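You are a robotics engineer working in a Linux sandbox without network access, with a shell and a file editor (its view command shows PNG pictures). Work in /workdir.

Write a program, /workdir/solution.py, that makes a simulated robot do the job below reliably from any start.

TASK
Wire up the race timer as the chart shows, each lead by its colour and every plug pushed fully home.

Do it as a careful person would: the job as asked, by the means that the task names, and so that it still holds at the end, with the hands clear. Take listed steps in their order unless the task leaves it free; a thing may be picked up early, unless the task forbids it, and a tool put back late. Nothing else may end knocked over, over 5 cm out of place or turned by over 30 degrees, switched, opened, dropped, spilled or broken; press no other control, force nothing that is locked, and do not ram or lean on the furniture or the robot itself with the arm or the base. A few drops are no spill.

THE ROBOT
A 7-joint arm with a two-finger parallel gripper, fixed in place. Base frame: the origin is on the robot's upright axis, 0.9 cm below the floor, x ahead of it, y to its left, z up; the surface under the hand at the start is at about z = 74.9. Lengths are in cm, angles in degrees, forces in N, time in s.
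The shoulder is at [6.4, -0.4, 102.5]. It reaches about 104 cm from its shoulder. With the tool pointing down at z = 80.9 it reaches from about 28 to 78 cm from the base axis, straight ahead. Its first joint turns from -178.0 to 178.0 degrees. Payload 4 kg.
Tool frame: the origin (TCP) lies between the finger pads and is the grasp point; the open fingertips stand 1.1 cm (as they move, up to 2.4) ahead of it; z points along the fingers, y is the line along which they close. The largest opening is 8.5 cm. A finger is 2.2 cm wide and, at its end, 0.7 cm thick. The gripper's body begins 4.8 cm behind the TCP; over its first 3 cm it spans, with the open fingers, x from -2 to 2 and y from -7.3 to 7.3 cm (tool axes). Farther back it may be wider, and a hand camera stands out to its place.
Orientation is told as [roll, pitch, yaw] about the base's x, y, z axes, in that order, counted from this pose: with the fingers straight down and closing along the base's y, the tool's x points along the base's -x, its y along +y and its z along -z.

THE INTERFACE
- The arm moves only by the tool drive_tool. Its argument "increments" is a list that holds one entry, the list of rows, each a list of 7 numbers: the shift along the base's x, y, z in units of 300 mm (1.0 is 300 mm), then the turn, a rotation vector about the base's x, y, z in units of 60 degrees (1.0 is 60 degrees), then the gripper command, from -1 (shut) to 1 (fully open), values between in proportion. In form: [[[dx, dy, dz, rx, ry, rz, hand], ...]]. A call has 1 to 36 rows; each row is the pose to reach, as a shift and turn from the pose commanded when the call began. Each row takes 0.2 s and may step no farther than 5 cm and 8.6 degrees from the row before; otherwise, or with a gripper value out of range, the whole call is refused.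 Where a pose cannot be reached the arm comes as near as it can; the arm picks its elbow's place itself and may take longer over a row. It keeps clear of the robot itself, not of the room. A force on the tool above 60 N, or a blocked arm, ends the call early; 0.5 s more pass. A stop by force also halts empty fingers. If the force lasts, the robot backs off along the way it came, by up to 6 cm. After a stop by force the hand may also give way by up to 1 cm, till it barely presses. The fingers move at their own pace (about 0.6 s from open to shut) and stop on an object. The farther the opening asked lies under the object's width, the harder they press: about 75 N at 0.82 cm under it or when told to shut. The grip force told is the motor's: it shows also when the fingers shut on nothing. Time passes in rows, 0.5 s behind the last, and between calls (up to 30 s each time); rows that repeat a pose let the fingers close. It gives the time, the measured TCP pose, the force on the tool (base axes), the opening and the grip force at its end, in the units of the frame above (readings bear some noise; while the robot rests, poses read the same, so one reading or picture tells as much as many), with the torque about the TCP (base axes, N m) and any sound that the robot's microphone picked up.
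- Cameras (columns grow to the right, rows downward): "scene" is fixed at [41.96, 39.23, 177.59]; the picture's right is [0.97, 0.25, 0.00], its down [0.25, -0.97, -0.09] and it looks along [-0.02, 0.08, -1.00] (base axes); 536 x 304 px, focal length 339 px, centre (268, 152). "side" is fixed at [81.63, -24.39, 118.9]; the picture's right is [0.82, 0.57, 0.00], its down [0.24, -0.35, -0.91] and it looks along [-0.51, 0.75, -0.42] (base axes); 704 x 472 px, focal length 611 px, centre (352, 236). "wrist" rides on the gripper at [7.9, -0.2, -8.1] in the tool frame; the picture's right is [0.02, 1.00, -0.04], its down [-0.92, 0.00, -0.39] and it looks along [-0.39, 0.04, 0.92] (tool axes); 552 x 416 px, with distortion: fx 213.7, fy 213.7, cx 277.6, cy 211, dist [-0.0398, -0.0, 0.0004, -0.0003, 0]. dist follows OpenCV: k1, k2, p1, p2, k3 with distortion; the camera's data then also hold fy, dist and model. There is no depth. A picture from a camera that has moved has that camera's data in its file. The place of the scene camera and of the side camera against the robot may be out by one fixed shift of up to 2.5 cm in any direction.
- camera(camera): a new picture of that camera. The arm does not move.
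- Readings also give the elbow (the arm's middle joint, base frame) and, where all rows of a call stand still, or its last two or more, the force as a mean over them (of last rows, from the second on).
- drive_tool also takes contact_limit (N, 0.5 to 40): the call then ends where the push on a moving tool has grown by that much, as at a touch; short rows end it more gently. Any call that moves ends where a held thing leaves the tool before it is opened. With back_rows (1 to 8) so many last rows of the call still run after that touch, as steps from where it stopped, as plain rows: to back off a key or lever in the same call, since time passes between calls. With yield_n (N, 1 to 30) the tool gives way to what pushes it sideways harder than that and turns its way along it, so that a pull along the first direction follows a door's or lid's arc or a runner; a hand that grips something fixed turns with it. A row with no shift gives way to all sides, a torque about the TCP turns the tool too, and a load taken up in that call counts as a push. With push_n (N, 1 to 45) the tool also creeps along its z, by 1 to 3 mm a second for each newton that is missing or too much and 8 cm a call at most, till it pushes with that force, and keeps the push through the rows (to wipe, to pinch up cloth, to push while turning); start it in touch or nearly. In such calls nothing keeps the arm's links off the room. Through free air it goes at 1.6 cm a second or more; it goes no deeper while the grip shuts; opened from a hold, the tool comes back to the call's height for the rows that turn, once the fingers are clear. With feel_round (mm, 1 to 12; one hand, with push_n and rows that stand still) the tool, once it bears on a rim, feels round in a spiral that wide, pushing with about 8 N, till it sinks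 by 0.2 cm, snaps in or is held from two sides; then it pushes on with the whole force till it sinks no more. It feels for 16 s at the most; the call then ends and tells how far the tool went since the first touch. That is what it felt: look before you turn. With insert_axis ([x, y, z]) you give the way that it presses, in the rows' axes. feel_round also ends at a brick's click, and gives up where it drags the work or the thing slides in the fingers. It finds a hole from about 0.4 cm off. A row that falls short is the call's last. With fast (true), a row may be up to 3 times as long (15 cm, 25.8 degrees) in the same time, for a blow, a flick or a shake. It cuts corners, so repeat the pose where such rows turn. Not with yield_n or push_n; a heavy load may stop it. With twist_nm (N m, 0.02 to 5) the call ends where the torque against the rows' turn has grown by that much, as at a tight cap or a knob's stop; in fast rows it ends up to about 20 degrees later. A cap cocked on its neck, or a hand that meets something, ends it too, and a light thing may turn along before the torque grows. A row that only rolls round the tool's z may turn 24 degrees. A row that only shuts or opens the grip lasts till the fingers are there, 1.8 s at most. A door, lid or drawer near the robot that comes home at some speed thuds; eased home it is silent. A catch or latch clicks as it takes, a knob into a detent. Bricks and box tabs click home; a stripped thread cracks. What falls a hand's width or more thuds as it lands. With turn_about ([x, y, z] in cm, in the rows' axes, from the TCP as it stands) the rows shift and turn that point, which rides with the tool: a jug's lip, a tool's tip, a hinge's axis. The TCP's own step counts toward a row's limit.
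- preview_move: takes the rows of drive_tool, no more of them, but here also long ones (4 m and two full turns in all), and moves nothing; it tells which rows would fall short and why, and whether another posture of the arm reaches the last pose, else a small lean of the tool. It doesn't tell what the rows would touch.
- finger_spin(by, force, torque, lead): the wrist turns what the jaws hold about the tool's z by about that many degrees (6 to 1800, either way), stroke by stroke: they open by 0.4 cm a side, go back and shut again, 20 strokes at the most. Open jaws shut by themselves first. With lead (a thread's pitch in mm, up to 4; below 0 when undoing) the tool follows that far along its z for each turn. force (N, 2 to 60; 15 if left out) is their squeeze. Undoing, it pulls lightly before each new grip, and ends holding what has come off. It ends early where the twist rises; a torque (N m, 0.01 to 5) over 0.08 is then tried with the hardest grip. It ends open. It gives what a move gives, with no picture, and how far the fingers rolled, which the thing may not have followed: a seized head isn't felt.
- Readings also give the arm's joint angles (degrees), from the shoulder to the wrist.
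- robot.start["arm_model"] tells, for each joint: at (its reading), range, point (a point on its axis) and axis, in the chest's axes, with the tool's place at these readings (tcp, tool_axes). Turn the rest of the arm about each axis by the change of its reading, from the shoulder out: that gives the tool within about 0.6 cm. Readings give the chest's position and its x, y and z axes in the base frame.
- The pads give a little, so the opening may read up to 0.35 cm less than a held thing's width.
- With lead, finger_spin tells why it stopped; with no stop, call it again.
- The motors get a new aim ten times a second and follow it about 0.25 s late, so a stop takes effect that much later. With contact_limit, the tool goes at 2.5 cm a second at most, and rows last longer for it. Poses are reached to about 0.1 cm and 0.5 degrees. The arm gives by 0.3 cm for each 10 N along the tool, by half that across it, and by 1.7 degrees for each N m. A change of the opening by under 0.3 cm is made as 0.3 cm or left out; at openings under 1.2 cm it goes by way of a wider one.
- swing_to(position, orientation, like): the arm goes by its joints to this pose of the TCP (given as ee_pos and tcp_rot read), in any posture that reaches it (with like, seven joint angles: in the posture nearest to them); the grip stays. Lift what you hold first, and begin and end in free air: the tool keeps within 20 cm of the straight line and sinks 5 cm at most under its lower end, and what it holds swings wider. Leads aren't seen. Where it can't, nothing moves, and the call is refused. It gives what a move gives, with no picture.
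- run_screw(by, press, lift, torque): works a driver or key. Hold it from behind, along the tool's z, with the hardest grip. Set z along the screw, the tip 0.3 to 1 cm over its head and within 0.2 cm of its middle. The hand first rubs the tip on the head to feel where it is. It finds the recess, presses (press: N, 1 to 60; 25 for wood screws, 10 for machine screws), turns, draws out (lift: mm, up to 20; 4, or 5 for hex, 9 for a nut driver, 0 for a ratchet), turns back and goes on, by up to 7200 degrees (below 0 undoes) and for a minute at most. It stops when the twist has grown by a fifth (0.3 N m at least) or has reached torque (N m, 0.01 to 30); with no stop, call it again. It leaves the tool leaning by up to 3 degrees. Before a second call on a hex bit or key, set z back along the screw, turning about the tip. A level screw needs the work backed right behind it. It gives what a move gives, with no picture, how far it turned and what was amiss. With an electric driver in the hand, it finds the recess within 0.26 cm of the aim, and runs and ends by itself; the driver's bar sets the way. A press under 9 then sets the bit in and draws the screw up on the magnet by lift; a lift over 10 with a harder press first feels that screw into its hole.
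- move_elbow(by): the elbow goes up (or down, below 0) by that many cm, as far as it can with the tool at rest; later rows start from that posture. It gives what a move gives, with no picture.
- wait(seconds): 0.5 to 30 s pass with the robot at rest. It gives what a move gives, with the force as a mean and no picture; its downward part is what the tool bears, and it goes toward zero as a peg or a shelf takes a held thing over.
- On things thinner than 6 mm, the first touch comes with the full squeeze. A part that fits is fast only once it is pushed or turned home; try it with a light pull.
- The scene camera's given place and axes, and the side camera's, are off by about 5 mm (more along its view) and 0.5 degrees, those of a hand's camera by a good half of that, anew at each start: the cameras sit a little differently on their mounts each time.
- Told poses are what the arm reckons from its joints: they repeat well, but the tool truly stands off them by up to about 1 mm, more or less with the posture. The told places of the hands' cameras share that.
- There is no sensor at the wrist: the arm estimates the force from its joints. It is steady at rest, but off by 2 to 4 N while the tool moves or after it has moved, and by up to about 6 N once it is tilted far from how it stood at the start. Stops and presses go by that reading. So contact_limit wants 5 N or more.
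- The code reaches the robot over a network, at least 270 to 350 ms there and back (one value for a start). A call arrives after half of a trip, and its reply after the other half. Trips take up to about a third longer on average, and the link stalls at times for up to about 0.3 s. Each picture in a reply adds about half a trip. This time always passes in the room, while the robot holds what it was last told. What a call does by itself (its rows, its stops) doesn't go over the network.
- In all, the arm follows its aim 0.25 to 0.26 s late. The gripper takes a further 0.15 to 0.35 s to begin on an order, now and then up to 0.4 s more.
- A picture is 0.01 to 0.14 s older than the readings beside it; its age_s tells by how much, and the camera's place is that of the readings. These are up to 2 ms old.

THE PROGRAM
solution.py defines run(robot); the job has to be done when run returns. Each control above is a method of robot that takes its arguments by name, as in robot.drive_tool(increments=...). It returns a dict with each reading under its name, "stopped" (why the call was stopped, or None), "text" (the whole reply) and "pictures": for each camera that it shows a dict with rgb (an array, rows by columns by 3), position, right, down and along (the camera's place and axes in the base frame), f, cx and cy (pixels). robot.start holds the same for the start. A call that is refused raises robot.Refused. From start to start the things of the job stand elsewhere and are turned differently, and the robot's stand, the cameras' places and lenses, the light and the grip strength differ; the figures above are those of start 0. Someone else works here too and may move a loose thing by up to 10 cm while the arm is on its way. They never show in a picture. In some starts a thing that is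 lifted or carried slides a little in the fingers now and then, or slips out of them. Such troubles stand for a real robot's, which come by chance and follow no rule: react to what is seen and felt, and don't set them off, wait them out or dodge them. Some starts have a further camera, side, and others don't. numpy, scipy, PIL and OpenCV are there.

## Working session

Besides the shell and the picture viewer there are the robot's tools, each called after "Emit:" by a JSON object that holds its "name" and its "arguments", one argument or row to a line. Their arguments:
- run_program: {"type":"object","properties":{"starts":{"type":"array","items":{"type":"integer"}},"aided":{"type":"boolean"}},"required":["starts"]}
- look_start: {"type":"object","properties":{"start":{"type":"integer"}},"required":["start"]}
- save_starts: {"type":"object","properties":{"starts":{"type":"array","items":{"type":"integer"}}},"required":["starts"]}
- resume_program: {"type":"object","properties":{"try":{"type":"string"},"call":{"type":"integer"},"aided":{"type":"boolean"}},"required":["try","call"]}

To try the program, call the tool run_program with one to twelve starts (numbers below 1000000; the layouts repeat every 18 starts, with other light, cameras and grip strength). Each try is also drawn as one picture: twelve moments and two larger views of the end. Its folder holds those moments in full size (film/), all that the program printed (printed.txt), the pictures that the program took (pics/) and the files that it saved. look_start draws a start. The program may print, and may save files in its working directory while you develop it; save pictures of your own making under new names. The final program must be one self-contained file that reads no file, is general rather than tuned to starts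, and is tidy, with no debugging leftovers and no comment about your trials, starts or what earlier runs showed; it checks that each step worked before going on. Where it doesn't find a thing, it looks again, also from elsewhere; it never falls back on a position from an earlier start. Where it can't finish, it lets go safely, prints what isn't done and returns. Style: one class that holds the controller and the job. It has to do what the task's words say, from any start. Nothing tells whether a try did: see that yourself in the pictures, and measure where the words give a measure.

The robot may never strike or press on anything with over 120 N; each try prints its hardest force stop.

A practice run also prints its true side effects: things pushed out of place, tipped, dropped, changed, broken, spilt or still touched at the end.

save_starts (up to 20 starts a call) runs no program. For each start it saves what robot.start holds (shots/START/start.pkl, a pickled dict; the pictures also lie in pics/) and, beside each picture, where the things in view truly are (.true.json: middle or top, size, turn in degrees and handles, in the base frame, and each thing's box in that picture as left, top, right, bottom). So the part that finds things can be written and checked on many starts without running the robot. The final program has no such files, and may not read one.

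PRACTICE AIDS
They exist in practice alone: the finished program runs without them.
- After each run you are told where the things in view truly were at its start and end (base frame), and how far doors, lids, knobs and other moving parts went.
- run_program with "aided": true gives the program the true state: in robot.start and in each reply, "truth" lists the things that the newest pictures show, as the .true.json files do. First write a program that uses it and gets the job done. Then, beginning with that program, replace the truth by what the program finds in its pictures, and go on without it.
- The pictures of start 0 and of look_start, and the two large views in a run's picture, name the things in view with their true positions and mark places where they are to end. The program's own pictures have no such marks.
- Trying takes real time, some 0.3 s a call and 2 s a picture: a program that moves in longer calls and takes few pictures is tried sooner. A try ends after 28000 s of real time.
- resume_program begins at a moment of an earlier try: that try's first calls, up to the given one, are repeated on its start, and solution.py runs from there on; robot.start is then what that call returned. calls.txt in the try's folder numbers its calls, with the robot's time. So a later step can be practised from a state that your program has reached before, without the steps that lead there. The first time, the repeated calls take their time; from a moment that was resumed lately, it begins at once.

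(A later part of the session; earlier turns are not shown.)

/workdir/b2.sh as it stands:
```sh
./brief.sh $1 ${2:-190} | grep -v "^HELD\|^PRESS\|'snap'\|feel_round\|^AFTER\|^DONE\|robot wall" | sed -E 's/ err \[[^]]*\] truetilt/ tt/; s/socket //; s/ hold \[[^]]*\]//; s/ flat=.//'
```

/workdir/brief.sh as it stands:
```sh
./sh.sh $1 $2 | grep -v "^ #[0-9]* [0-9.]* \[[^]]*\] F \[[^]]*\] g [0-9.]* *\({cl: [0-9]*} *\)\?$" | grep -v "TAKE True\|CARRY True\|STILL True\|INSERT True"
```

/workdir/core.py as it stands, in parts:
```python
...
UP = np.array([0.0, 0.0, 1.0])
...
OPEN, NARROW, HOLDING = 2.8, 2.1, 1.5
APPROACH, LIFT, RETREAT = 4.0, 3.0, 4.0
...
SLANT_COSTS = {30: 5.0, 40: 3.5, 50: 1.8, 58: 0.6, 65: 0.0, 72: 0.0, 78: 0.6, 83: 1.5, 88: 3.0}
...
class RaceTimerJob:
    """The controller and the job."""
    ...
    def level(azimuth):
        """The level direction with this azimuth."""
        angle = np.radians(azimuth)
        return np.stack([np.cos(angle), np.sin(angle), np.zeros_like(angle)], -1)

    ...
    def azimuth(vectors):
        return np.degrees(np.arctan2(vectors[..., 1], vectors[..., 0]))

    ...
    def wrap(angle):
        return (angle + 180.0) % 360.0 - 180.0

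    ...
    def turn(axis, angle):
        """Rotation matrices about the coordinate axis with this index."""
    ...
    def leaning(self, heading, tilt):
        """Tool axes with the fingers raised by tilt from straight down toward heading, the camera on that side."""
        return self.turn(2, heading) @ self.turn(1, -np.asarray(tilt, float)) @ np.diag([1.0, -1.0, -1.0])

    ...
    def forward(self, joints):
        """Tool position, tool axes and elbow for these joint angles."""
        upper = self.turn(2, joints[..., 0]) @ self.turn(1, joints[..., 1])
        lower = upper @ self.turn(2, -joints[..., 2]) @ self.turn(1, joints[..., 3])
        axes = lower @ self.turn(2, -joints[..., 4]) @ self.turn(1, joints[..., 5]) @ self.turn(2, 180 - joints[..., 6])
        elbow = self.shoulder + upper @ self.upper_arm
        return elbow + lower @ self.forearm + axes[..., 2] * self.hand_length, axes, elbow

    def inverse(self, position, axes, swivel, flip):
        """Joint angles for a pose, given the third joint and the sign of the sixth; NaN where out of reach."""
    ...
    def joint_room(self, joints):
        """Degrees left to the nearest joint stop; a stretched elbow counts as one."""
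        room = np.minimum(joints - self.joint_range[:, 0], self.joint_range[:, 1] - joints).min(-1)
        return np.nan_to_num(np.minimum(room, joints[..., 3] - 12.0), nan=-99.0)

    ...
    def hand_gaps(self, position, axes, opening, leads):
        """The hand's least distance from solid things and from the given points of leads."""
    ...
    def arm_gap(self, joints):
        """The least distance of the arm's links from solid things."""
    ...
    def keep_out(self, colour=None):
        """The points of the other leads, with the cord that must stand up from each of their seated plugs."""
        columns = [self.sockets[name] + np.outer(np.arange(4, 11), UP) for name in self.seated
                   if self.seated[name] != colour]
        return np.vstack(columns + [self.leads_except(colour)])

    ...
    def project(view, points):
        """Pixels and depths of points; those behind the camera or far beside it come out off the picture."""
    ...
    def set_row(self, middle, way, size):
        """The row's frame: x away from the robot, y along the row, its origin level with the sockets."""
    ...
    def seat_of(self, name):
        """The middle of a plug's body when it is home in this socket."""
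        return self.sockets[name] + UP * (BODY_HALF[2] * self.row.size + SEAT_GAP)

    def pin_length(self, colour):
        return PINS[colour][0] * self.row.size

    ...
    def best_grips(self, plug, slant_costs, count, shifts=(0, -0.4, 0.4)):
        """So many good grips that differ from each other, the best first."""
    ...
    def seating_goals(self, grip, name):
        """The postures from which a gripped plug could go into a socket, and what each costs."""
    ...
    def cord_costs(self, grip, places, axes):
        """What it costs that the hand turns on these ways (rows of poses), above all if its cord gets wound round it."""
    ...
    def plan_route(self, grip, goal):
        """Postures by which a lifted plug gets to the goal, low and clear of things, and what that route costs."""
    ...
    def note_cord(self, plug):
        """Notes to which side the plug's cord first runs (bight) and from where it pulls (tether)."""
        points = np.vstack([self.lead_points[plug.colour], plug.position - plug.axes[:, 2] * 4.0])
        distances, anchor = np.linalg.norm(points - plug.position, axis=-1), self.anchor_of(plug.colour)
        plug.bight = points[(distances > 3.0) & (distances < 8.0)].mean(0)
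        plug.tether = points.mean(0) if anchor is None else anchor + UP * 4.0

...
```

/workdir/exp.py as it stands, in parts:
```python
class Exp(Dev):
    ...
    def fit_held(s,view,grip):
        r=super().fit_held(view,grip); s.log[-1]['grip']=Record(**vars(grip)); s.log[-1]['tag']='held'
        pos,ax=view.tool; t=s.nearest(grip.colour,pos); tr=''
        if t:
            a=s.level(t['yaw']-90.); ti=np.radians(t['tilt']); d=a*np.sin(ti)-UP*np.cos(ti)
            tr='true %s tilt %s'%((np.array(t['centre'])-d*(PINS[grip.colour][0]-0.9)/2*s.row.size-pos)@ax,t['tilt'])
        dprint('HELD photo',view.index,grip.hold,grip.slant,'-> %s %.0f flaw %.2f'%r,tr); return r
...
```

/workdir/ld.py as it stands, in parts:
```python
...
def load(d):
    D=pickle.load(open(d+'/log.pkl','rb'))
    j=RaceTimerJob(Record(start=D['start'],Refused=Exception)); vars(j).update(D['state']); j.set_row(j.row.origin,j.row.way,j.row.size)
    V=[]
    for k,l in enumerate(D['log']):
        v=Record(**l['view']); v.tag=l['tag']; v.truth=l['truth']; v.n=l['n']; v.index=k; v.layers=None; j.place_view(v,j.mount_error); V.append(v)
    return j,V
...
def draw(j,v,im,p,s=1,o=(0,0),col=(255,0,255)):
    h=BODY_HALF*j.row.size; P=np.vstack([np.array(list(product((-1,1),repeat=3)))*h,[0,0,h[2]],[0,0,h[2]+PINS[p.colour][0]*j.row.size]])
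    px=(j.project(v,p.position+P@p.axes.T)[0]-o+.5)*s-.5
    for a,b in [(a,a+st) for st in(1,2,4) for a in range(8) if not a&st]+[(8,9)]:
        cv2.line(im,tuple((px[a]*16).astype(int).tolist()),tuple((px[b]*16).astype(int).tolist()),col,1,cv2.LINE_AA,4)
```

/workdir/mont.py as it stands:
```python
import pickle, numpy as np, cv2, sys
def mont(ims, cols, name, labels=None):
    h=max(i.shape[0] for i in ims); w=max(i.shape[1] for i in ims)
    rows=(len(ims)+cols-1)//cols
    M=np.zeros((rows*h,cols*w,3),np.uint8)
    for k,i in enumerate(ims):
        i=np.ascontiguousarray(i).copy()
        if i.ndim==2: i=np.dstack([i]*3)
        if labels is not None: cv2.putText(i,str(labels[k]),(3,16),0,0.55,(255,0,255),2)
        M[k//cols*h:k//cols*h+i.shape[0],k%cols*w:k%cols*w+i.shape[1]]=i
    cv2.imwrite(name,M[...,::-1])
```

View /workdir/v/a.png

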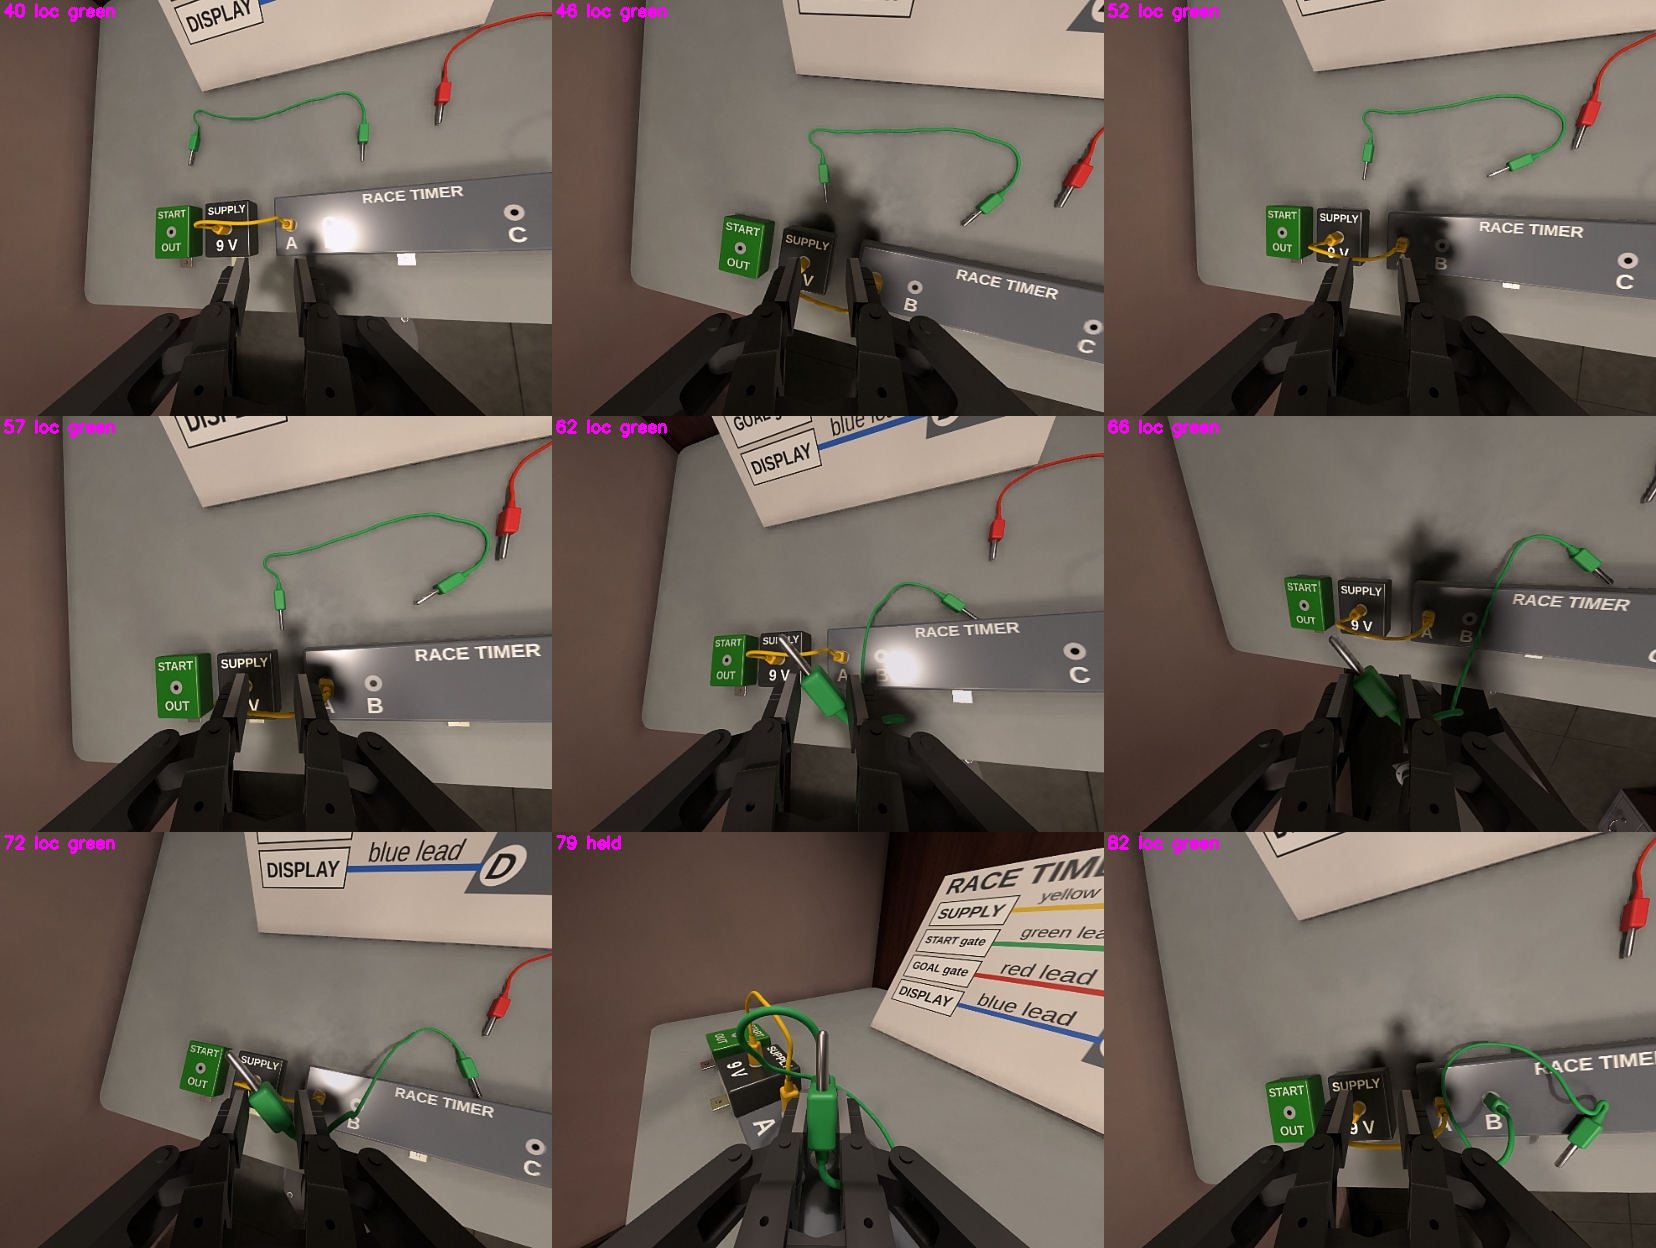

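```bash
cd /workdir && cat > b3.sh <<'EOF'
./b2.sh $1 ${2:-170} | grep -v "^ [a-z]* \[" | sed -E 's/ open 2.8//; s/toolz \[[^]]*\] //; s/ legs.*//; s/views //'
EOF
chmod +x b3.sh; for k in 2 3 9; do echo == $k; ./b3.sh runs/011_start$k; done
```

```text
== 2
LOCATE yellow 8..10 t 78.4 
INSPECT yellow [14.32 26.71 -3.26] az-145 tilt90 flaw 0.14 tt 90
PLAN SUPPLY None cost 1.3/9.5 slant 95 -> at [ 9.27 23.56 -0.16] head 122
LAYDOWN
LOCATE yellow 13..15 t 138.4 
INSPECT yellow [ 8.84 23.46 -3.26] az-63 tilt90 flaw 0.15 tt 90
PLAN SUPPLY SUPPLY cost 8.7/17.7 slant 72 -> at [ 0. 25.5 3.82] head 55
SUPPLY True t 193.3 call 81
LOCATE yellow 20..22 t 222.0 
INSPECT yellow [ 5.97 23.36 -2.67] az140 tilt71 flaw 0.18 tt 69
PLAN A A cost 12.3/27.7 slant 65 open 2.1 -> at [-0. 15.05 3.82] head 65
TAKE False
LOCATE yellow 26..28 t 263.0 
INSPECT yellow [ 5.55 24.93 -3.26] az120 tilt90 flaw 0.21 tt 90
PLAN A None
CORDPULL None cost 11.6/23.4 slant 50 -> at [ 9.2 22.43 3.65] head 121
LAYDOWN
LOCATE yellow 31..33 t 330.4 
INSPECT yellow [ 8.65 20.1 -2.23] az-130 tilt52 flaw 0.16 tt 50
PLAN A A cost 0.5/11.6 slant 65 -> at [-0. 15.05 3.82] head 70
A True t 382.0 call 163
LOCATE blue 39..41 t 403.4 
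INSPECT blue [ 10.8 -23.5 -3.26] az153 tilt90 flaw 0.15 tt 90
PLAN DISPLAY DISPLAY cost 0.9/12.8 slant 78 -> at [ 3.44 -30.41 4.27] head -55
DISPLAY True t 459.8 call 200
LOCATE blue 47..49 t 489.2 
INSPECT blue [ 5.92 -24.88 -2.41] az-126 tilt71 flaw 0.19 tt 68
PLAN D None cost 20.5/30.1 slant 50 open 2.1 -> at [ 8.8 -33.68 0.63] head 81
TAKE False
LOCATE blue 53..56 t 536.3 
INSPECT blue [ 5.06 -27.7 -3.2 ] az-98 tilt84 flaw 0.15 tt 90
PLAN D None
CORDPULL None cost 2.1/16.5 slant -50 -> at [ 6.68 -23.93 3.65] head 88
LAYDOWN
LOCATE blue 59..61 t 606.8 
INSPECT blue [ 6.03 -24.73 -2.59] az-135 tilt65 flaw 0.18 tt 65
PLAN D D cost 13.4/28.6 slant 40 open 2.1 -> at [ 0. -15.05 4.27] head 145
D True t 657.7 call 284
LOCATE red 67..69 t 688.3 
INSPECT red [ 17.24 -38.61 -3.26] az171 tilt90 flaw 0.12 tt 90
PLAN GOAL GOAL cost 1.7/15.0 slant 83 -> at [ 5.91 -34.46 5.77] head 10
GOAL True t 743.5 call 324
LOCATE red 74..76 t 772.2 
INSPECT red [14.55 -8.1 -3.26] az126 tilt90 flaw 0.12 tt 90
PLAN C C cost 2.6/12.7 slant 65 -> at [-0. -9.87 5.77] head -75
C True t 821.5 call 362
LOCATE green 81..83 t 838.7 
INSPECT green [20.58 37.49 -3.26] az123 tilt90 flaw 0.12 tt 90
PLAN START None cost 13.4/21.5 slant -95 open 2.1 -> at [11.09 26.93 -0.16] head 120
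LAYDOWN
LOCATE green 86..88 t 898.6 
INSPECT green [11.14 26.8 -3.26] az155 tilt90 flaw 0.14 tt 90
PLAN START START cost 1.8/15.0 slant 83 -> at [ 4.6 39.36 5.77] head 40
START True t 960.0 call 426
LOCATE green 93..95 t 989.4 
INSPECT green [ 8.97 12.81 -3.26] az-148 tilt90 flaw 0.12 tt 90
PLAN B B cost 0.8/15.8 slant 78 -> at [-0. 9.87 5.77] head 55
B True t 1042.1 call 468
== 3
LOCATE yellow 8..10 t 74.0 
INSPECT yellow [14.61 22.65 -3.39] az133 tilt90 flaw 0.18 tt 90
PLAN SUPPLY SUPPLY cost 0.9/12.4 slant 78 -> at [-0. 25.5 3.92] head 55
SUPPLY True t 130.8 call 57
LOCATE yellow 15..17 t 155.5 
INSPECT yellow [ 7.36 23.38 -1.78] az172 tilt30 flaw 0.19 tt 28
PLAN A A cost 5.0/9.3 slant 40 -> at [-0. 15.65 3.92] head 80
A True t 214.8 call 98
LOCATE blue 23..25 t 228.7 
INSPECT blue [ 4.46 -31.27 -3.39] az171 tilt90 flaw 0.19 tt 90
PLAN DISPLAY None
INSPECT blue [ 5.98 -19.54 -3.39] az173 tilt90 flaw 0.14 tt 90
PLAN D D cost 9.9/21.8 slant 83 -> at [ -0. -15.65 4.38] head 50
D True t 285.9 call 135
LOCATE blue 31..33 t 314.3 
INSPECT blue [ 8.07 -19.4 -1.67] az-161 tilt37 flaw 0.16 tt 37
PLAN DISPLAY DISPLAY cost 3.6/10.0 slant 72 -> at [ 3.86 -20.9 4.38] head 50
DISPLAY True t 365.7 call 173
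LOCATE red 39..41 t 399.9 
INSPECT red [ 8.44 -42.58 -3.39] az-172 tilt90 flaw 0.14 tt 90
PLAN GOAL GOAL cost 7.4/18.0 slant 83 -> at [ 5.8 -37.05 5.94] head -15
GOAL True t 457.5 call 217
LOCATE red 46..48 t 486.4 
INSPECT red [ 8.95 -10.95 -3.39] az158 tilt90 flaw 0.15 tt 90
PLAN C C cost 0.7/15.9 slant 72 -> at [ -0. -10.26 5.94] head -50
C True t 542.9 call 260
LOCATE green 53..55 t 569.4 
INSPECT green [15.54 31.35 -3.39] az-172 tilt90 flaw 0.12 tt 90
PLAN START None cost 0.4/8.1 slant -95 -> at [10.29 26.13 -0.29] head 126
LAYDOWN
LOCATE green 59..61 t 625.3 
INSPECT green [10.49 25.19 -3.39] az174 tilt90 flaw 0.12 tt 90
PLAN START None cost 0.4/6.3 slant -80 -> at [10.45 24.64 -0.29] head 128
LAYDOWN
LOCATE green 64..66 t 681.4 
INSPECT green [11.3 21.59 -3.39] az-170 tilt90 flaw 0.14 tt 90
PLAN START None cost 0.4/6.7 slant 80 -> at [10.65 20.34 -0.29] head -56
LAYDOWN
LOCATE green 69..71 t 733.8 
INSPECT green [11.29 17. -3.39] az-169 tilt90 flaw 0.15 tt 90
PLAN START None cost 0.3/6.4 slant 80 -> at [10.59 16.88 -0.29] head -58
LAYDOWN
LOCATE green 75..77 t 791.7 
INSPECT green [11.39 14.86 -3.39] az179 tilt90 flaw 0.13 tt 90
PLAN START None
INSPECT green [11.25 1.05 -3.39] az91 tilt90 flaw 0.13 tt 90
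PLAN B B cost 0.8/16.9 slant 72 -> at [ 0. 10.26 5.94] head 50
B True t 869.8 call 396
LOCATE green 85..87 t 893.1 
INSPECT green [10.71 16.06 -3.39] az-103 tilt90 flaw 0.14 tt 90
PLAN START START cost 4.1/48.2 slant 65 -> at [ 4.6 39.36 5.94] head 40
START True t 967.2 call 443
== 9
LOCATE blue 8..10 t 80.8 
INSPECT blue [ 12.93 -23.99 -3.34] az-139 tilt90 flaw 0.13 tt 90
PLAN DISPLAY DISPLAY cost 1.3/13.0 slant 78 -> at [ 3.44 -30.41 4.33] head -55
DISPLAY True t 132.1 call 58
LOCATE blue 15..17 t 148.9 
INSPECT blue [ 5.96 -24.62 -2.43] az-122 tilt58 flaw 0.18 tt 58
PLAN D D cost 25.6/32.8 slant 30 -> at [ 0. -15.4 4.33] head -60
TAKE False
LOCATE blue 21..23 t 196.0 
INSPECT blue [ 5.92 -26.79 -2.46] az-122 tilt65 flaw 0.17 tt 63
PLAN D None
CORDPULL None cost 2.9/13.4 slant -50 -> at [ 7.78 -29.36 3.56] head -90
LAYDOWN
LOCATE blue 26..28 t 262.1 
INSPECT blue [ 5.9 -27.96 -3.34] az-85 tilt90 flaw 0.14 tt 86
PLAN D None
CORDPULL None cost 13.5/33.7 slant -50 -> at [ 6.82 -25.33 3.56] head -94
LAYDOWN
LOCATE blue 31..33 t 327.9 
INSPECT blue [ 8.65 -30.45 -3.02] az-75 tilt78 flaw 0.12 tt 78
PLAN D D cost 1.6/13.3 slant 78 -> at [ -0. -15.4 4.33] head -45
D True t 380.8 call 169
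LOCATE yellow 39..42 t 415.5 
INSPECT yellow [ 9.68 16.71 -3.34] az-177 tilt90 flaw 0.23 tt 90
PLAN SUPPLY SUPPLY cost 1.7/10.4 slant 78 -> at [-0. 25.5 3.88] head 50
SUPPLY True t 476.7 call 214
LOCATE yellow 47..49 t 506.5 
INSPECT yellow [ 7.02 21.38 -1.59] az133 tilt2 flaw 0.21 tt 3
PLAN A A cost 7.3/10.7 slant 50 open 2.1 -> at [-0. 15.4 3.88] head 70
A True t 562.5 call 260
LOCATE red 55..57 t 590.0 
INSPECT red [ 18.43 -33.83 -3.34] az-178 tilt90 flaw 0.23 tt 90
PLAN GOAL None cost 1.9/13.7 slant -110 -> at [ 10.42 -23.08 -0.24] head -114
LAYDOWN
LOCATE red 60..65 t 672.9 
INSPECT red [ 9.54 -0.74 -3.34] az146 tilt90 flaw 0.22 tt 90
PLAN C C cost 0.9/14.7 slant 78 -> at [ 0. -10.1 5.87] head 15
C True t 728.2 call 335
LOCATE red 70..79 t 807.8
LOCATE red 80..89 t 873.4
CORDPULL None cost 9.4/19.6 slant 80 -> at [ 9.61 -28.04 3.56] head 70
LAYDOWN
LOCATE red 90..99 t 966.8
CORDPULL None cost 0.3/5.4 slant -80 -> at [ 10.06 -28.21 3.56] head -109
LAYDOWN
LOCATE red 100..104 t 1028.1 
INSPECT red [ 0.53 -30.79 -3.21] az172 tilt75 flaw 0.17 tt 85
PLAN GOAL None
CORDPULL None cost 8.6/18.6 slant -95 -> at [ 9.71 -30.09 3.56] head -114
LAYDOWN
LOCATE red 107..109 t 1095.0 
INSPECT red [ 8.96 -34.72 -3.25] az-143 tilt82 flaw 0.29 tt 82
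PLAN GOAL GOAL cost 3.2/12.2 slant 83 -> at [ 4.91 -32.06 5.87] head 35
GOAL True t 1142.4 call 508
LOCATE green 114..116 t 1170.9 
INSPECT green [18.97 41.18 -3.34] az161 tilt90 flaw 0.11 tt 90
PLAN START None cost 5.1/13.9 slant 110 -> at [ 9.7 33.45 -0.24] head -64
TAKE False
LOCATE green 118..120 t 1198.8 
INSPECT green [18.95 41.18 -3.34] az161 tilt90 flaw 0.11 tt 90
PLAN START None cost 5.0/13.9 slant 110 -> at [10.96 30.79 -0.24] head -69
TAKE False
LOCATE green 122..124 t 1234.6 
INSPECT green [18.97 41.16 -3.34] az161 tilt90 flaw 0.10 tt 90
PLAN START None cost 4.5/13.5 slant 110 -> at [12.75 30.79 -0.24] head -71
LAYDOWN
LOCATE green 127..129 t 1286.1 
INSPECT green [11.36 29.16 -3.34] az174 tilt90 flaw 0.12 tt 90
PLAN START START cost 1.8/13.5 slant 83 -> at [ 4.6 39.36 5.87] head 40
START True t 1345.9 call 592
LOCATE green 134..136 t 1374.8 
INSPECT green [15.4 14.3 -3.34] az-117 tilt90 flaw 0.12 tt 89
PLAN B B cost 1.0/13.3 slant 78 -> at [ 0. 10.1 5.87] head 40
B True t 1428.0 call 633
```

```bash
cd /workdir && export OMP_NUM_THREADS=1 OPENBLAS_NUM_THREADS=1 && cat >> ld.py <<'EOF'
def cases(d):
    """(job, plug, name, photo index) for every inspected plug of a run, with the job's state as it was"""
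    D=pickle.load(open(d+'/log.pkl','rb'))
    j=RaceTimerJob(Record(start=D['start'],Refused=Exception)); vars(j).update(D['state']); j.set_row(j.row.origin,j.row.way,j.row.size)
    names=[l.split()[1] for l in open(d+'/dev.txt') if l.startswith('PLAN')]
    for k,l in enumerate(D['log']):
        if 'state' in l and l['plug'] is not None:
            vars(j).update(pickle.loads(l['state'])); yield j,l['plug'],names.pop(0),k
def rowp(j,p): return (p-j.row.origin)@j.row.axes
EOF
cat > t16.py <<'EOF'
from ld import *
for d,want in (('runs/011_start1',0),('runs/011_start3',1)):
    n=0
    for j,p,name,k in cases(d):
        if name!='START': continue
        n+=1
        if n-1!=want: continue
        j.note_cord(p); print(d,k,rowp(j,p.position),'shoulder',rowp(j,j.shoulder))
        G=j.best_grips(p,SLANT_COSTS,30)
        for g in G[:14]:
            goals,costs=j.seating_goals(g,name)
            if not len(goals): print(g.slant,g.cost,'no goals'); continue
            shares=np.linspace(0,1,10)[:,None]
            position, axes, _ = j.forward(g.after + (goals[:, None] - g.after) * shares)
            places = position + axes @ g.hold
            places = places[:, :1] + (places[:, -1:] - places[:, :1]) * shares
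            cc=j.cord_costs(g, places, axes); guesses = costs + cc + 0.012 * np.abs(goals - g.after).max(-1)
            b=guesses.argmin(); r,rc=j.plan_route(g,goals[b])
            print(g.slant,'%.1f'%g.cost,g.after.round(),'->',goals[b].round(),'head %.0f goal %.1f cord %.1f route %.1f'%(j.wrap(j.azimuth(axes[b,-1,:,2])-j.row.heading),costs[b],cc[b],rc))
EOF
python3 t16.py
```

```text
runs/011_start1 43 [16.66 33.45 -3.35] shoulder [-44.24  -4.69  24.49]
83.0 7.481231626288679 no goals
88.0 7.529464098664094 no goals
83.0 9.83216560211149 no goals
88.0 10.210174420832384 no goals
83.0 10.726300172251761 no goals
78.0 10.994185279017124 no goals
88.0 11.08241041945164 no goals
78.0 12.748806088639371 no goals
78.0 13.926730351121298 no goals
runs/011_start3 62 [10.49 25.19 -3.39] shoulder [-47.27  -0.99  23.61]
78.0 0.929804153129546 no goals
83.0 1.7561355716222908 no goals
88.0 3.2008669392032294 no goals
78.0 3.646933446852967 no goals
78.0 3.8008783541396367 no goals
83.0 4.466252257566319 no goals
88.0 5.895381670763488 no goals
72.0 8.968466932279703 no goals
83.0 9.898737511272236 no goals
88.0 10.088968867636225 no goals
72.0 11.075881118563142 no goals
72.0 13.849064004979954 no goals
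88.0 16.61168192644454 no goals
83.0 17.890107481244186 no goals
```

```bash
cd /workdir && export OMP_NUM_THREADS=1 OPENBLAS_NUM_THREADS=1 && cat > t17.py <<'EOF'
from ld import *
for d,want in (('runs/011_start3',1),):
    n=0
    for j,p,name,k in cases(d):
        if name!='START': continue
        n+=1
        if n-1!=want: continue
        j.note_cord(p)
        G=j.best_grips(p,SLANT_COSTS,30); g=G[0]
        headings=np.arange(-180.,180,10)
        axes=j.leaning(j.row.heading+headings,g.slant); home=j.seat_of(name)-axes@g.hold
        waiting = home + UP * (j.pin_length('green') + 1.3) + j.level(j.row.heading + headings) * 6.0
        stops = np.stack([waiting, home + UP * 3, home, home - axes[..., 2] * RETREAT], 1)
        solid,soft=j.hand_gaps(stops,axes[:,None],OPEN,j.keep_out('green'))
        for i,h in enumerate(headings):
            J=np.array([j.inverse(stops[i],axes[i],sw,1) for sw in (0.,-30.,30.,-60.,60.)])
            print(h,'solid',solid[i].round(1),'soft %.1f'%soft[i].min(),'room',j.joint_room(J).min(-1).round(),'arm',j.arm_gap(J).min(-1).round(1),J[0,2].round())
EOF
python3 t17.py
```

```text
-180.0 solid [2.6 2.6 0.4 0.9] soft 3.6 room [-99. -99. -99. -99. -99.] arm [-99. -99. -99. -99. -99.] [nan nan  0. nan nan nan nan]
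-170.0 solid [2.5 3.4 0.4 1.2] soft 4.4 room [-99. -99. -99. -99. -99.] arm [-99. -99. -99. -99. -99.] [nan nan  0. nan nan nan nan]
-160.0 solid [2.3 3.4 0.4 1.2] soft 4.9 room [-99. -99. -99. -99. -99.] arm [-99. -99. -99. -99. -99.] [nan nan  0. nan nan nan nan]
-150.0 solid [2.2 3.4 0.4 1.2] soft 5.0 room [-99. -99. -99. -99. -99.] arm [-99. -99. -99. -99. -99.] [nan nan  0. nan nan nan nan]
-140.0 solid [ 2.3  0.9  0.4 -1.6] soft 5.0 room [-99. -99. -99. -99. -99.] arm [-99. -99. -99. -99. -99.] [nan nan  0. nan nan nan nan]
-130.0 solid [ 2.  -2.6 -2.6 -5.6] soft 4.3 room [-99. -99. -99. -99. -99.] arm [-99. -99. -99. -99. -99.] [nan nan  0. nan nan nan nan]
-120.0 solid [-0.2 -5.4 -5.4 -8.8] soft 3.8 room [-99. -99. -99. -99. -99.] arm [-99. -99. -99. -99. -99.] [nan nan  0. nan nan nan nan]
-110.0 solid [ -1.9  -7.5  -7.5 -11.2] soft 3.3 room [-99. -99. -99. -99. -99.] arm [-99. -99. -99. -99. -99.] [nan nan  0. nan nan nan nan]
-100.0 solid [ -2.9  -8.8  -8.8 -12.7] soft 3.4 room [-99. -99. -99. -99. -99.] arm [-99. -99. -99. -99. -99.] [nan nan  0. nan nan nan nan]
-90.0 solid [ -3.2  -9.2  -9.2 -13.1] soft 3.9 room [-99. -99. -99. -99. -99.] arm [-99. -99. -99. -99. -99.] [nan nan  0. nan nan nan nan]
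-80.0 solid [ -2.9  -8.8  -8.8 -12.7] soft 3.4 room [-99. -99. -99. -99. -99.] arm [-99. -99. -99. -99. -99.] [nan nan  0. nan nan nan nan]
-70.0 solid [ -1.9  -7.5  -7.5 -11.2] soft 3.3 room [-99. -99. -99. -99. -99.] arm [-99. -99. -99. -99. -99.] [nan nan  0. nan nan nan nan]
-60.0 solid [-0.2 -5.4 -5.4 -8.8] soft 3.8 room [-99. -99. -99. -99. -99.] arm [-99. -99. -99. -99. -99.] [ 118.   97.    0.   11.   65.  117. -118.]
-50.0 solid [ 2.  -2.6 -2.6 -5.6] soft 4.3 room [ 10.  -0.  18. -12.  22.] arm [-12.4 -10.4 -11.   -9.2  -9.2] [ 120.   84.    0.   43.   64.  103. -134.]
-40.0 solid [ 2.3  0.9  0.4 -1.6] soft 4.9 room [ 21.   5.  35. -12.  27.] arm [-12.   -9.6  -9.7  -6.5  -5.6] [ 122.   78.    0.   62.   68.   92. -142.]
-30.0 solid [2.2 3.4 0.4 1.2] soft 5.0 room [ 25.  10.  32. -12.  19.] arm [-11.6  -9.   -8.7  -4.9  -3.9] [ 123.   73.    0.   77.   76.   84. -150.]
-20.0 solid [2.3 3.4 0.4 1.2] soft 4.9 room [ 16.  13.  22. -13.  13.] arm [-11.2  -8.4  -8.   -3.5  -2.8] [ 124.   70.    0.   90.   86.   79. -159.]
-10.0 solid [2.5 3.4 0.4 1.2] soft 4.4 room [  6.  10.   6. -14.   9.] arm [-11.   -7.6  -7.9  -1.9  -2.2] [ 123.   68.    0.  101.   98.   76. -169.]
0.0 solid [2.6 3.4 0.4 1.2] soft 3.6 room [ -4.   5.  -1. -15.   7.] arm [-10.8  -6.4  -8.2   0.1  -2.2] [ 121.   67.    0.  112.  112.   78. -179.]
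10.0 solid [1.9 3.4 0.4 0.8] soft 2.7 room [ -3.   4.  12. -15.   8.] arm [-10.9  -4.3  -9.1  -2.1  -3. ] [117.  68.   0. 120. 128.  83. 173.]
20.0 solid [ 1.9  1.7  0.4 -2.1] soft 2.1 room [-4.  2. 11. -9. 11.] arm [ -9.6  -6.5 -10.3  -6.5  -6.5] [110.  69.   0. 127. 145.  91. 171.]
30.0 solid [ 1.9  2.   0.4 -1.4] soft 2.0 room [-4. -1.  6. -4.  5.] arm [ -5.6  -5.3 -11.6  -5.3  -8.3] [100.  71.   0. 131. 164.  99. 174.]
40.0 solid [1.9 0.6 0.4 1.2] soft 0.4 room [-5.  2. -4.  4. -3.] arm [-1.1  0.  -9.5  0.  -9.6] [  88.   71.    0.  132. -175.  101. -178.]
50.0 solid [ 1.1  0.6 -1.1  0.7] soft -0.8 room [-3. 10.  2. 10. -3.] arm [  1.3   5.4  -6.1   3.8 -12.5] [  77.   70.    0.  130. -154.   96. -171.]
60.0 solid [ 0.3  0.2 -1.8 -0.9] soft -1.1 room [ -5.  17.   5.  17. -13.] arm [  3.3   5.4  -3.8   5.  -10.6] [  69.   68.    0.  124. -136.   87. -171.]
70.0 solid [ 0.3 -0.2 -2.2 -1.3] soft -1.6 room [ -4.   7.   4.  26. -15.] arm [ 2.2  2.2 -2.   2.2 -8.3] [  63.   67.    0.  116. -120.   80. -177.]
80.0 solid [-0.6 -0.4 -2.4 -1.8] soft -2.2 room [ -0.  -5.   7.  -2. -14.] arm [ 1.5  1.5 -0.6  1.2 -6.4] [  60.   68.    0.  107. -105.   77.  175.]
90.0 solid [-0.6 -0.9 -3.2 -3.2] soft -4.0 room [ 10.  14.  13.  35. -13.] arm [ 1.4  1.4  0.5  0.6 -4.9] [ 58.  69.   0.  96. -92.  77. 165.]
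100.0 solid [-0.6 -0.4 -2.4 -1.8] soft -2.2 room [ 20.  29.  11.  35. -12.] arm [ 1.5  1.5  1.2  0.9 -3.6] [ 58.  72.   0.  84. -80.  81. 155.]
110.0 solid [ 0.3 -0.2 -2.2 -1.3] soft -1.9 room [ 26.  39.   7.  34. -13.] arm [ 2.2  2.2  1.9  2.2 -2.4] [ 59.  75.   0.  70. -72.  88. 146.]
120.0 solid [ 0.3  0.2 -1.8 -0.9] soft -1.2 room [ 16.  27.   2.  32. -13.] arm [ 5.5  5.4  2.4  3.6 -1.2] [ 61.  81.   0.  54. -66.  97. 138.]
130.0 solid [ 1.1  0.6 -1.1  0.7] soft -0.9 room [  3.   6.  -3.   6. -13.] arm [3.  3.  2.9 3.  0. ] [ 63.  89.   0.  32. -63. 108. 129.]
140.0 solid [1.9 0.6 0.4 1.2] soft 0.5 room [-99. -99. -99. -99. -99.] arm [-99. -99. -99. -99. -99.] [nan nan  0. nan nan nan nan]
150.0 solid [ 1.9  2.   0.4 -1.7] soft 2.0 room [-99. -99. -99. -99. -99.] arm [-99. -99. -99. -99. -99.] [nan nan  0. nan nan nan nan]
160.0 solid [ 1.9 -0.  -1.5 -4.2] soft 2.1 room [-99. -99. -99. -99. -99.] arm [-99. -99. -99. -99. -99.] [nan nan  0. nan nan nan nan]
170.0 solid [ 1.9 -0.5 -1.7 -4.3] soft 2.7 room [-99. -99. -99. -99. -99.] arm [-99. -99. -99. -99. -99.] [nan nan  0. nan nan nan nan]
```

```bash
cd /workdir && export OMP_NUM_THREADS=1 OPENBLAS_NUM_THREADS=1 && cat > t18.py <<'EOF'
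from ld import *
for d in sys.argv[1:]:
    j,V=load(d); print(d,'size %.3f'%j.row.size, sorted({t['name'] for v in V for t in v.truth or []}) if d==sys.argv[1] else '')
    for name,c in j.seated.items():
        seq=[]
        for v in V:
            for t in v.truth or []:
                if t['name']==c+' plug' and np.linalg.norm(np.array(t['centre'][:2])-j.sockets[name][:2])<0.4 and t['centre'][2]<j.sockets[name][2]+2.0:
                    e=(t['centre'][2],t['tilt'],t['yaw'])
                    if not seq or seq[-1][1][0]!=e[0]: seq.append((v.index,e))
        if len(seq)>1: print('  ',name,seq)
EOF
python3 t18.py runs/011_start{6,0,1,2,3,4,5,7,8,9,10,11}; grep -B12 -A3 "'pop'" runs/011_*/dev.txt | cut -c1-170
```

```text
runs/011_start6 size 1.006 ['blue plug', 'blue timer lead', 'green plug', 'green timer lead', 'red plug', 'red timer lead', 'wiring chart', 'yellow plug', 'yellow timer lead']
   SUPPLY [(35, (80.6, 4, 10.0)), (43, (80.7, 5, 12.0))]
runs/011_start0 size 1.000 
runs/011_start1 size 0.975 
runs/011_start2 size 0.949 
runs/011_start3 size 0.987 
runs/011_start4 size 0.969 
runs/011_start5 size 1.008 
runs/011_start7 size 0.938 
runs/011_start8 size 0.984 
runs/011_start9 size 0.971 
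runs/011_start10 size 0.952 
   DISPLAY [(15, (78.5, 2, -89.0)), (22, (78.6, 0, -89.0))]
runs/011_start11 size 0.969 
runs/011_start7/dev.txt-CARRY True
runs/011_start7/dev.txt-  #91 photo 21
runs/011_start7/dev.txt-HELD photo 21 [-0.  -0.   1.5] 40.0 -> [-0.   -0.07  1.49] 40 flaw 0.50 true [-0.03  0.15  1.6 ] tilt 0
runs/011_start7/dev.txt-  #92 drive t 215.0 [42.35, 38.51, 82.09] F [-0.2, 2.1, 1.0] g 1.4 q [22, 47, -3, 98, -54, 49, 130]   
runs/011_start7/dev.txt-  #93 drive t 215.9 [42.38, 38.51, 81.44] F [-0.4, 1.3, 1.5] g 1.4 q [22, 47, -4, 98, -54, 49, 131]   
runs/011_start7/dev.txt-  #94 drive t 217.0 [42.33, 38.53, 80.91] F [-1.7, 2.4, 1.2] g 1.4 q [22, 48, -4, 98, -54, 48, 132]   
runs/011_start7/dev.txt-  #95 drive t 218.1 [42.37, 38.54, 80.76] F [-2.4, 0.9, 7.7] g 1.4 q [22, 48, -4, 98, -54, 48, 132]   
runs/011_start7/dev.txt-  #96 drive t 219.1 [42.37, 38.52, 80.75] F [-2.4, -0.7, 16.1] g 1.4 q [22, 48, -4, 98, -54, 48, 133]   
runs/011_start7/dev.txt-  #97 drive t 220.1 [42.37, 38.51, 80.74] F [-3.2, -1.9, 21.5] g 1.4 q [21, 48, -4, 98, -55, 48, 133]   
runs/011_start7/dev.txt-  #98 drive t 221.0 [42.36, 38.47, 80.35] F [-0.2, 1.8, -8.4] g 1.4 q [22, 48, -4, 98, -54, 47, 132]   {'heard': 'snap'}
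runs/011_start7/dev.txt-PRESS 18 True tool-home [ 0.02 -0.06  0.38]
runs/011_start7/dev.txt-INSERT True
runs/011_start7/dev.txt:  #99 drive t 223.3 [42.39, 38.63, 80.87] F [-0.3, 1.1, -0.8] g 2.84 q [22, 48, -4, 98, -54, 48, 132]   {'heard': 'pop'}
runs/011_start7/dev.txt-  #100 drive t 225.9 [43.36, 36.2, 83.83] F [-2.0, 2.0, -1.4] g 2.84 q [20, 45, -3, 98, -51, 52, 129]  {'contact_limit': 15} 
runs/011_start7/dev.txt-  #101 photo 22
runs/011_start7/dev.txt-AFTER A true body bottom - ring [ 1.34  1.58 -0.02] 62
```

```bash
cd /workdir && export OMP_NUM_THREADS=1 OPENBLAS_NUM_THREADS=1 && cat > t19.py <<'EOF'
from ld import *
ims=[];lab=[]
for s,ks in ((5,(14,37,75,30)),(8,(36,21)),(0,(20,)),(4,(28,)),(6,(34,67)),(10,(14,)),(7,(76,))):
    d='runs/011_start%d'%s; j,V=load(d); D=pickle.load(open(d+'/log.pkl','rb'))
    for k in ks:
        v=V[k]; g=D['log'][k]['grip']; h,sl,f=j.fit_held(v,g); pos,ax=v.tool
        c=j.project(v,pos+ax@g.hold)[0].astype(int); o=c-45
        im=cv2.resize(v.rgb[o[1]:o[1]+90,o[0]:o[0]+90],None,fx=4,fy=4,interpolation=cv2.INTER_CUBIC)
        draw(j,v,im,Record(colour=g.colour,position=pos+ax@g.hold,axes=ax@j.turn(1,-g.slant)),4,o,(255,255,255))
        draw(j,v,im,Record(colour=g.colour,position=pos+ax@h,axes=ax@j.turn(1,-sl)),4,o)
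        ims.append(im); lab.append('%d/%d s%d%+.0f'%(s,k,g.slant,sl-g.slant))
mont(ims,4,'v/a.png',lab)
EOF
python3 t19.py
```

```text
(no output)
```

View /workdir/v/a.png

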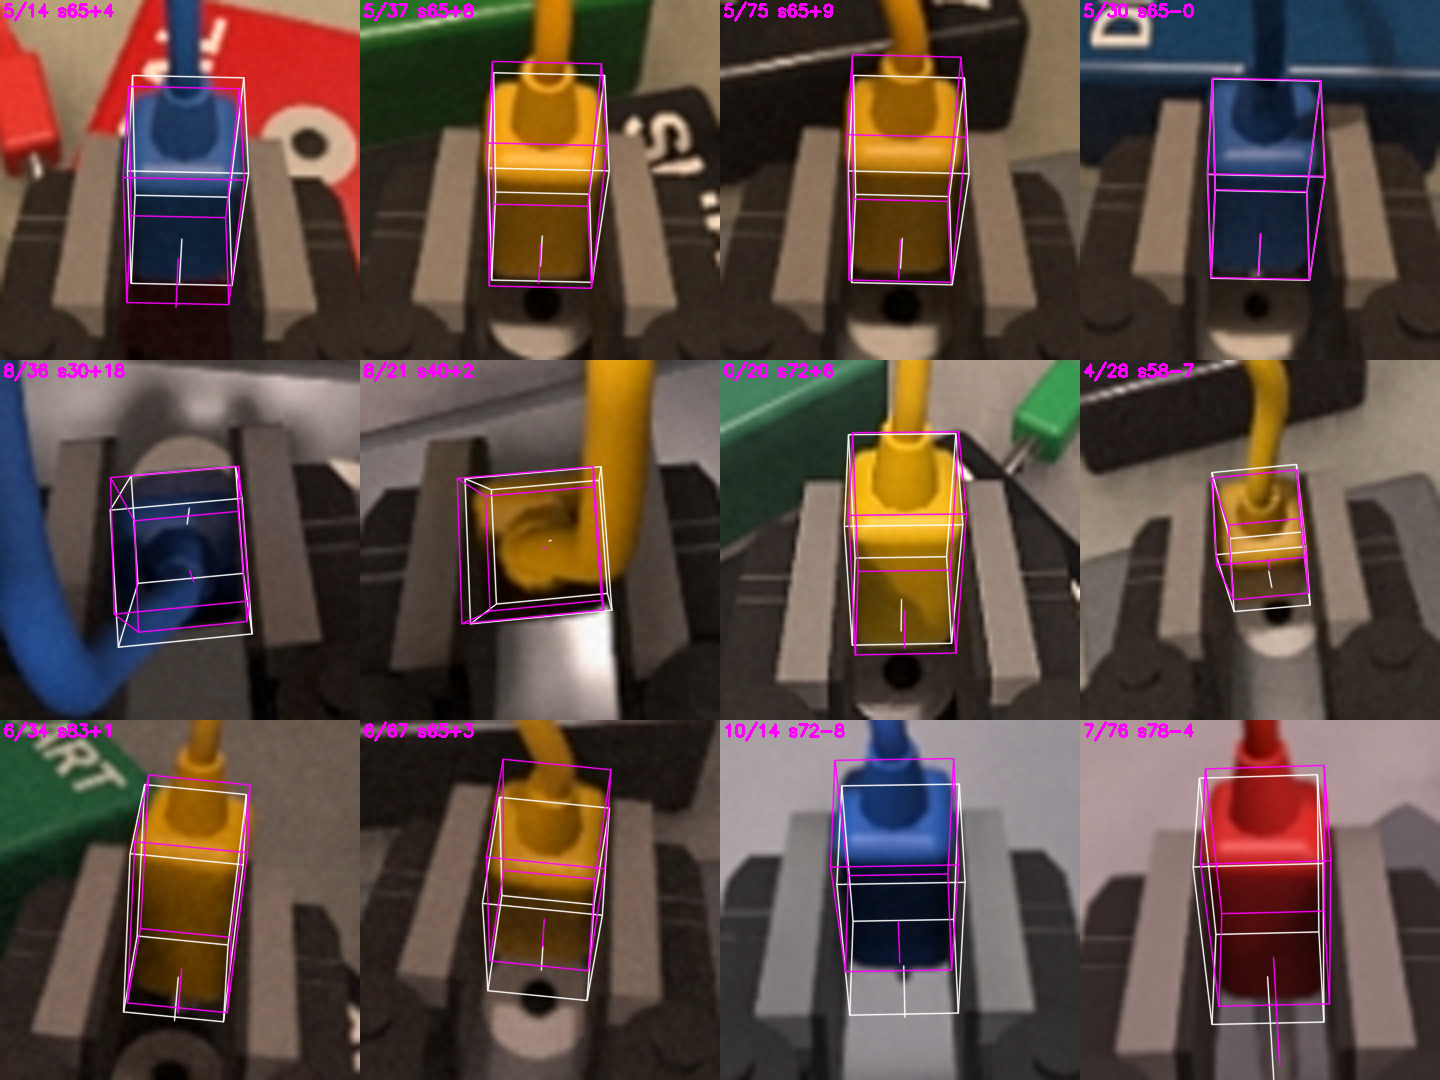

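```bash
cd /workdir && for k in 0 1 2 3 4 5 7 8 9 10 11; do grep -v "photo [0-9]*$" runs/011_start$k/dev.txt | grep -v "swing.*dq [0-9]* *$" | awk -v k=$k '/^INSPECT/{buf=""} {buf=buf"\n"$0} /^TAKE False/{print "== "k buf}' | sed -E "s/ q \[[^]]*\]//; s/'stopped': 'stopped in row ([0-9]+): the force on the tool changed by as much as was asked.*/touch@\1/; s/  +/ /g; s/-> at.*//; s/\{'contact_limit': [0-9]*\}//; s/drive t [0-9.]*//" | cut -c1-150; done
```

```text
== 0
INSPECT green [ 8.35 30.8 -3.44] az169 tilt90 flat=1 flaw 0.14 err [-0.02 -0.08 -0.04] truetilt 90
PLAN START socket None cost 0.4/10.4 slant 95 hold [-0.04 0. 1.93] open 2.8 toolz [ 0.09 -0.02 -1. ] 
TAKE False
== 2
INSPECT yellow [ 5.97 23.36 -2.67] az140 tilt71 flat=0 flaw 0.18 err [-0.03 -0.08 0.03] truetilt 69
PLAN A socket A cost 12.3/27.7 slant 65 hold [-0.36 -0. 1.67] open 2.1 toolz [-0.04 0.11 -0.99] 
STILL False photo 25 0.18 err [ 0.67 -0.38 0.23] truetilt 105
TAKE False
== 2
INSPECT blue [ 5.92 -24.88 -2.41] az-126 tilt71 flat=0 flaw 0.19 err [-0.05 -0.16 0.22] truetilt 68
PLAN D socket None cost 20.5/30.1 slant 50 hold [-0.77 0. 2.14] open 2.1 toolz [-0.13 -0.35 -0.93] 
STILL False photo 52 0.19 err [-1.35 3.84 0.72] truetilt 90
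TAKE False
== 4
INSPECT blue [ 5.67 -21.26 -1.49] az134 tilt49 flat=0 flaw 0.20 err [-0.09 0.14 0.41] truetilt 40
PLAN D socket D cost 29.6/34.9 slant 30 hold [-0.2 0. 1.85] open 2.1 toolz [-0.04 0.55 -0.83] 
 #360 swing t 733.1 [50.35, 28.86, 97.46] F [1.4, -0.3, -0.6] g 2.79 dq 3 {'stops so far': 3}
 #361 swing t 735.5 [52.68, 27.4, 81.69] F [3.1, -0.6, -1.1] g 2.79 dq 1 {'stops so far': 3}
STILL False photo 57 0.20 err [ 1.71 -1.26 1.41] truetilt 81
TAKE False
== 8
INSPECT green [18.89 34.03 -3.38] az172 tilt90 flat=1 flaw 0.10 err [-0.11 -0.05 -0.03] truetilt 90
PLAN START socket None cost 2.9/11.5 slant -95 hold [0.04 0. 1.94] open 2.8 toolz [ 0.09 -0.01 -1. ] 
TAKE False
== 9
INSPECT blue [ 5.96 -24.62 -2.43] az-122 tilt58 flat=0 flaw 0.18 err [-0.06 0.04 0.06] truetilt 58
PLAN D socket D cost 25.6/32.8 slant 30 hold [-0.68 -0. 3.1 ] open 2.8 toolz [ 0.04 -0.87 -0.49] 
STILL False photo 20 0.18 err [-1.56 1.64 0.16] truetilt 63
TAKE False
== 9
INSPECT green [18.97 41.18 -3.34] az161 tilt90 flat=1 flaw 0.11 err [-0.05 0.05 -0. ] truetilt 90
PLAN START socket None cost 5.1/13.9 slant 110 hold [ 0.24 -0. 2.31] open 2.8 toolz [ 0.32 -0.11 -0.94] 
TAKE False
== 9
INSPECT green [18.95 41.18 -3.34] az161 tilt90 flat=1 flaw 0.11 err [-0.06 0.03 -0. ] truetilt 90
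PLAN START socket None cost 5.0/13.9 slant 110 hold [ 0.24 -0. 2.31] open 2.8 toolz [ 0.32 -0.11 -0.94] 
TAKE False
```

```bash
cd /workdir && export OMP_NUM_THREADS=1 OPENBLAS_NUM_THREADS=1 && cat > t20.py <<'EOF'
from ld import *
ims=[];lab=[]
for a in sys.argv[2:]:
    s,ks=a.split(':')
    j,V=load('runs/%s_start%s'%(sys.argv[1],s))
    for k in ks.split(','):
        ims.append(V[int(k)].rgb[20:340,70:490]); lab.append('%s/%s %s'%(s,k,V[int(k)].tag))
mont(ims,4,'v/a.png',lab)
EOF
python3 t20.py 011 2:21,23,24,25 2:48,50,51,52 4:53,55,56,57 9:16,18,19,20
```

```text
(no output)
```

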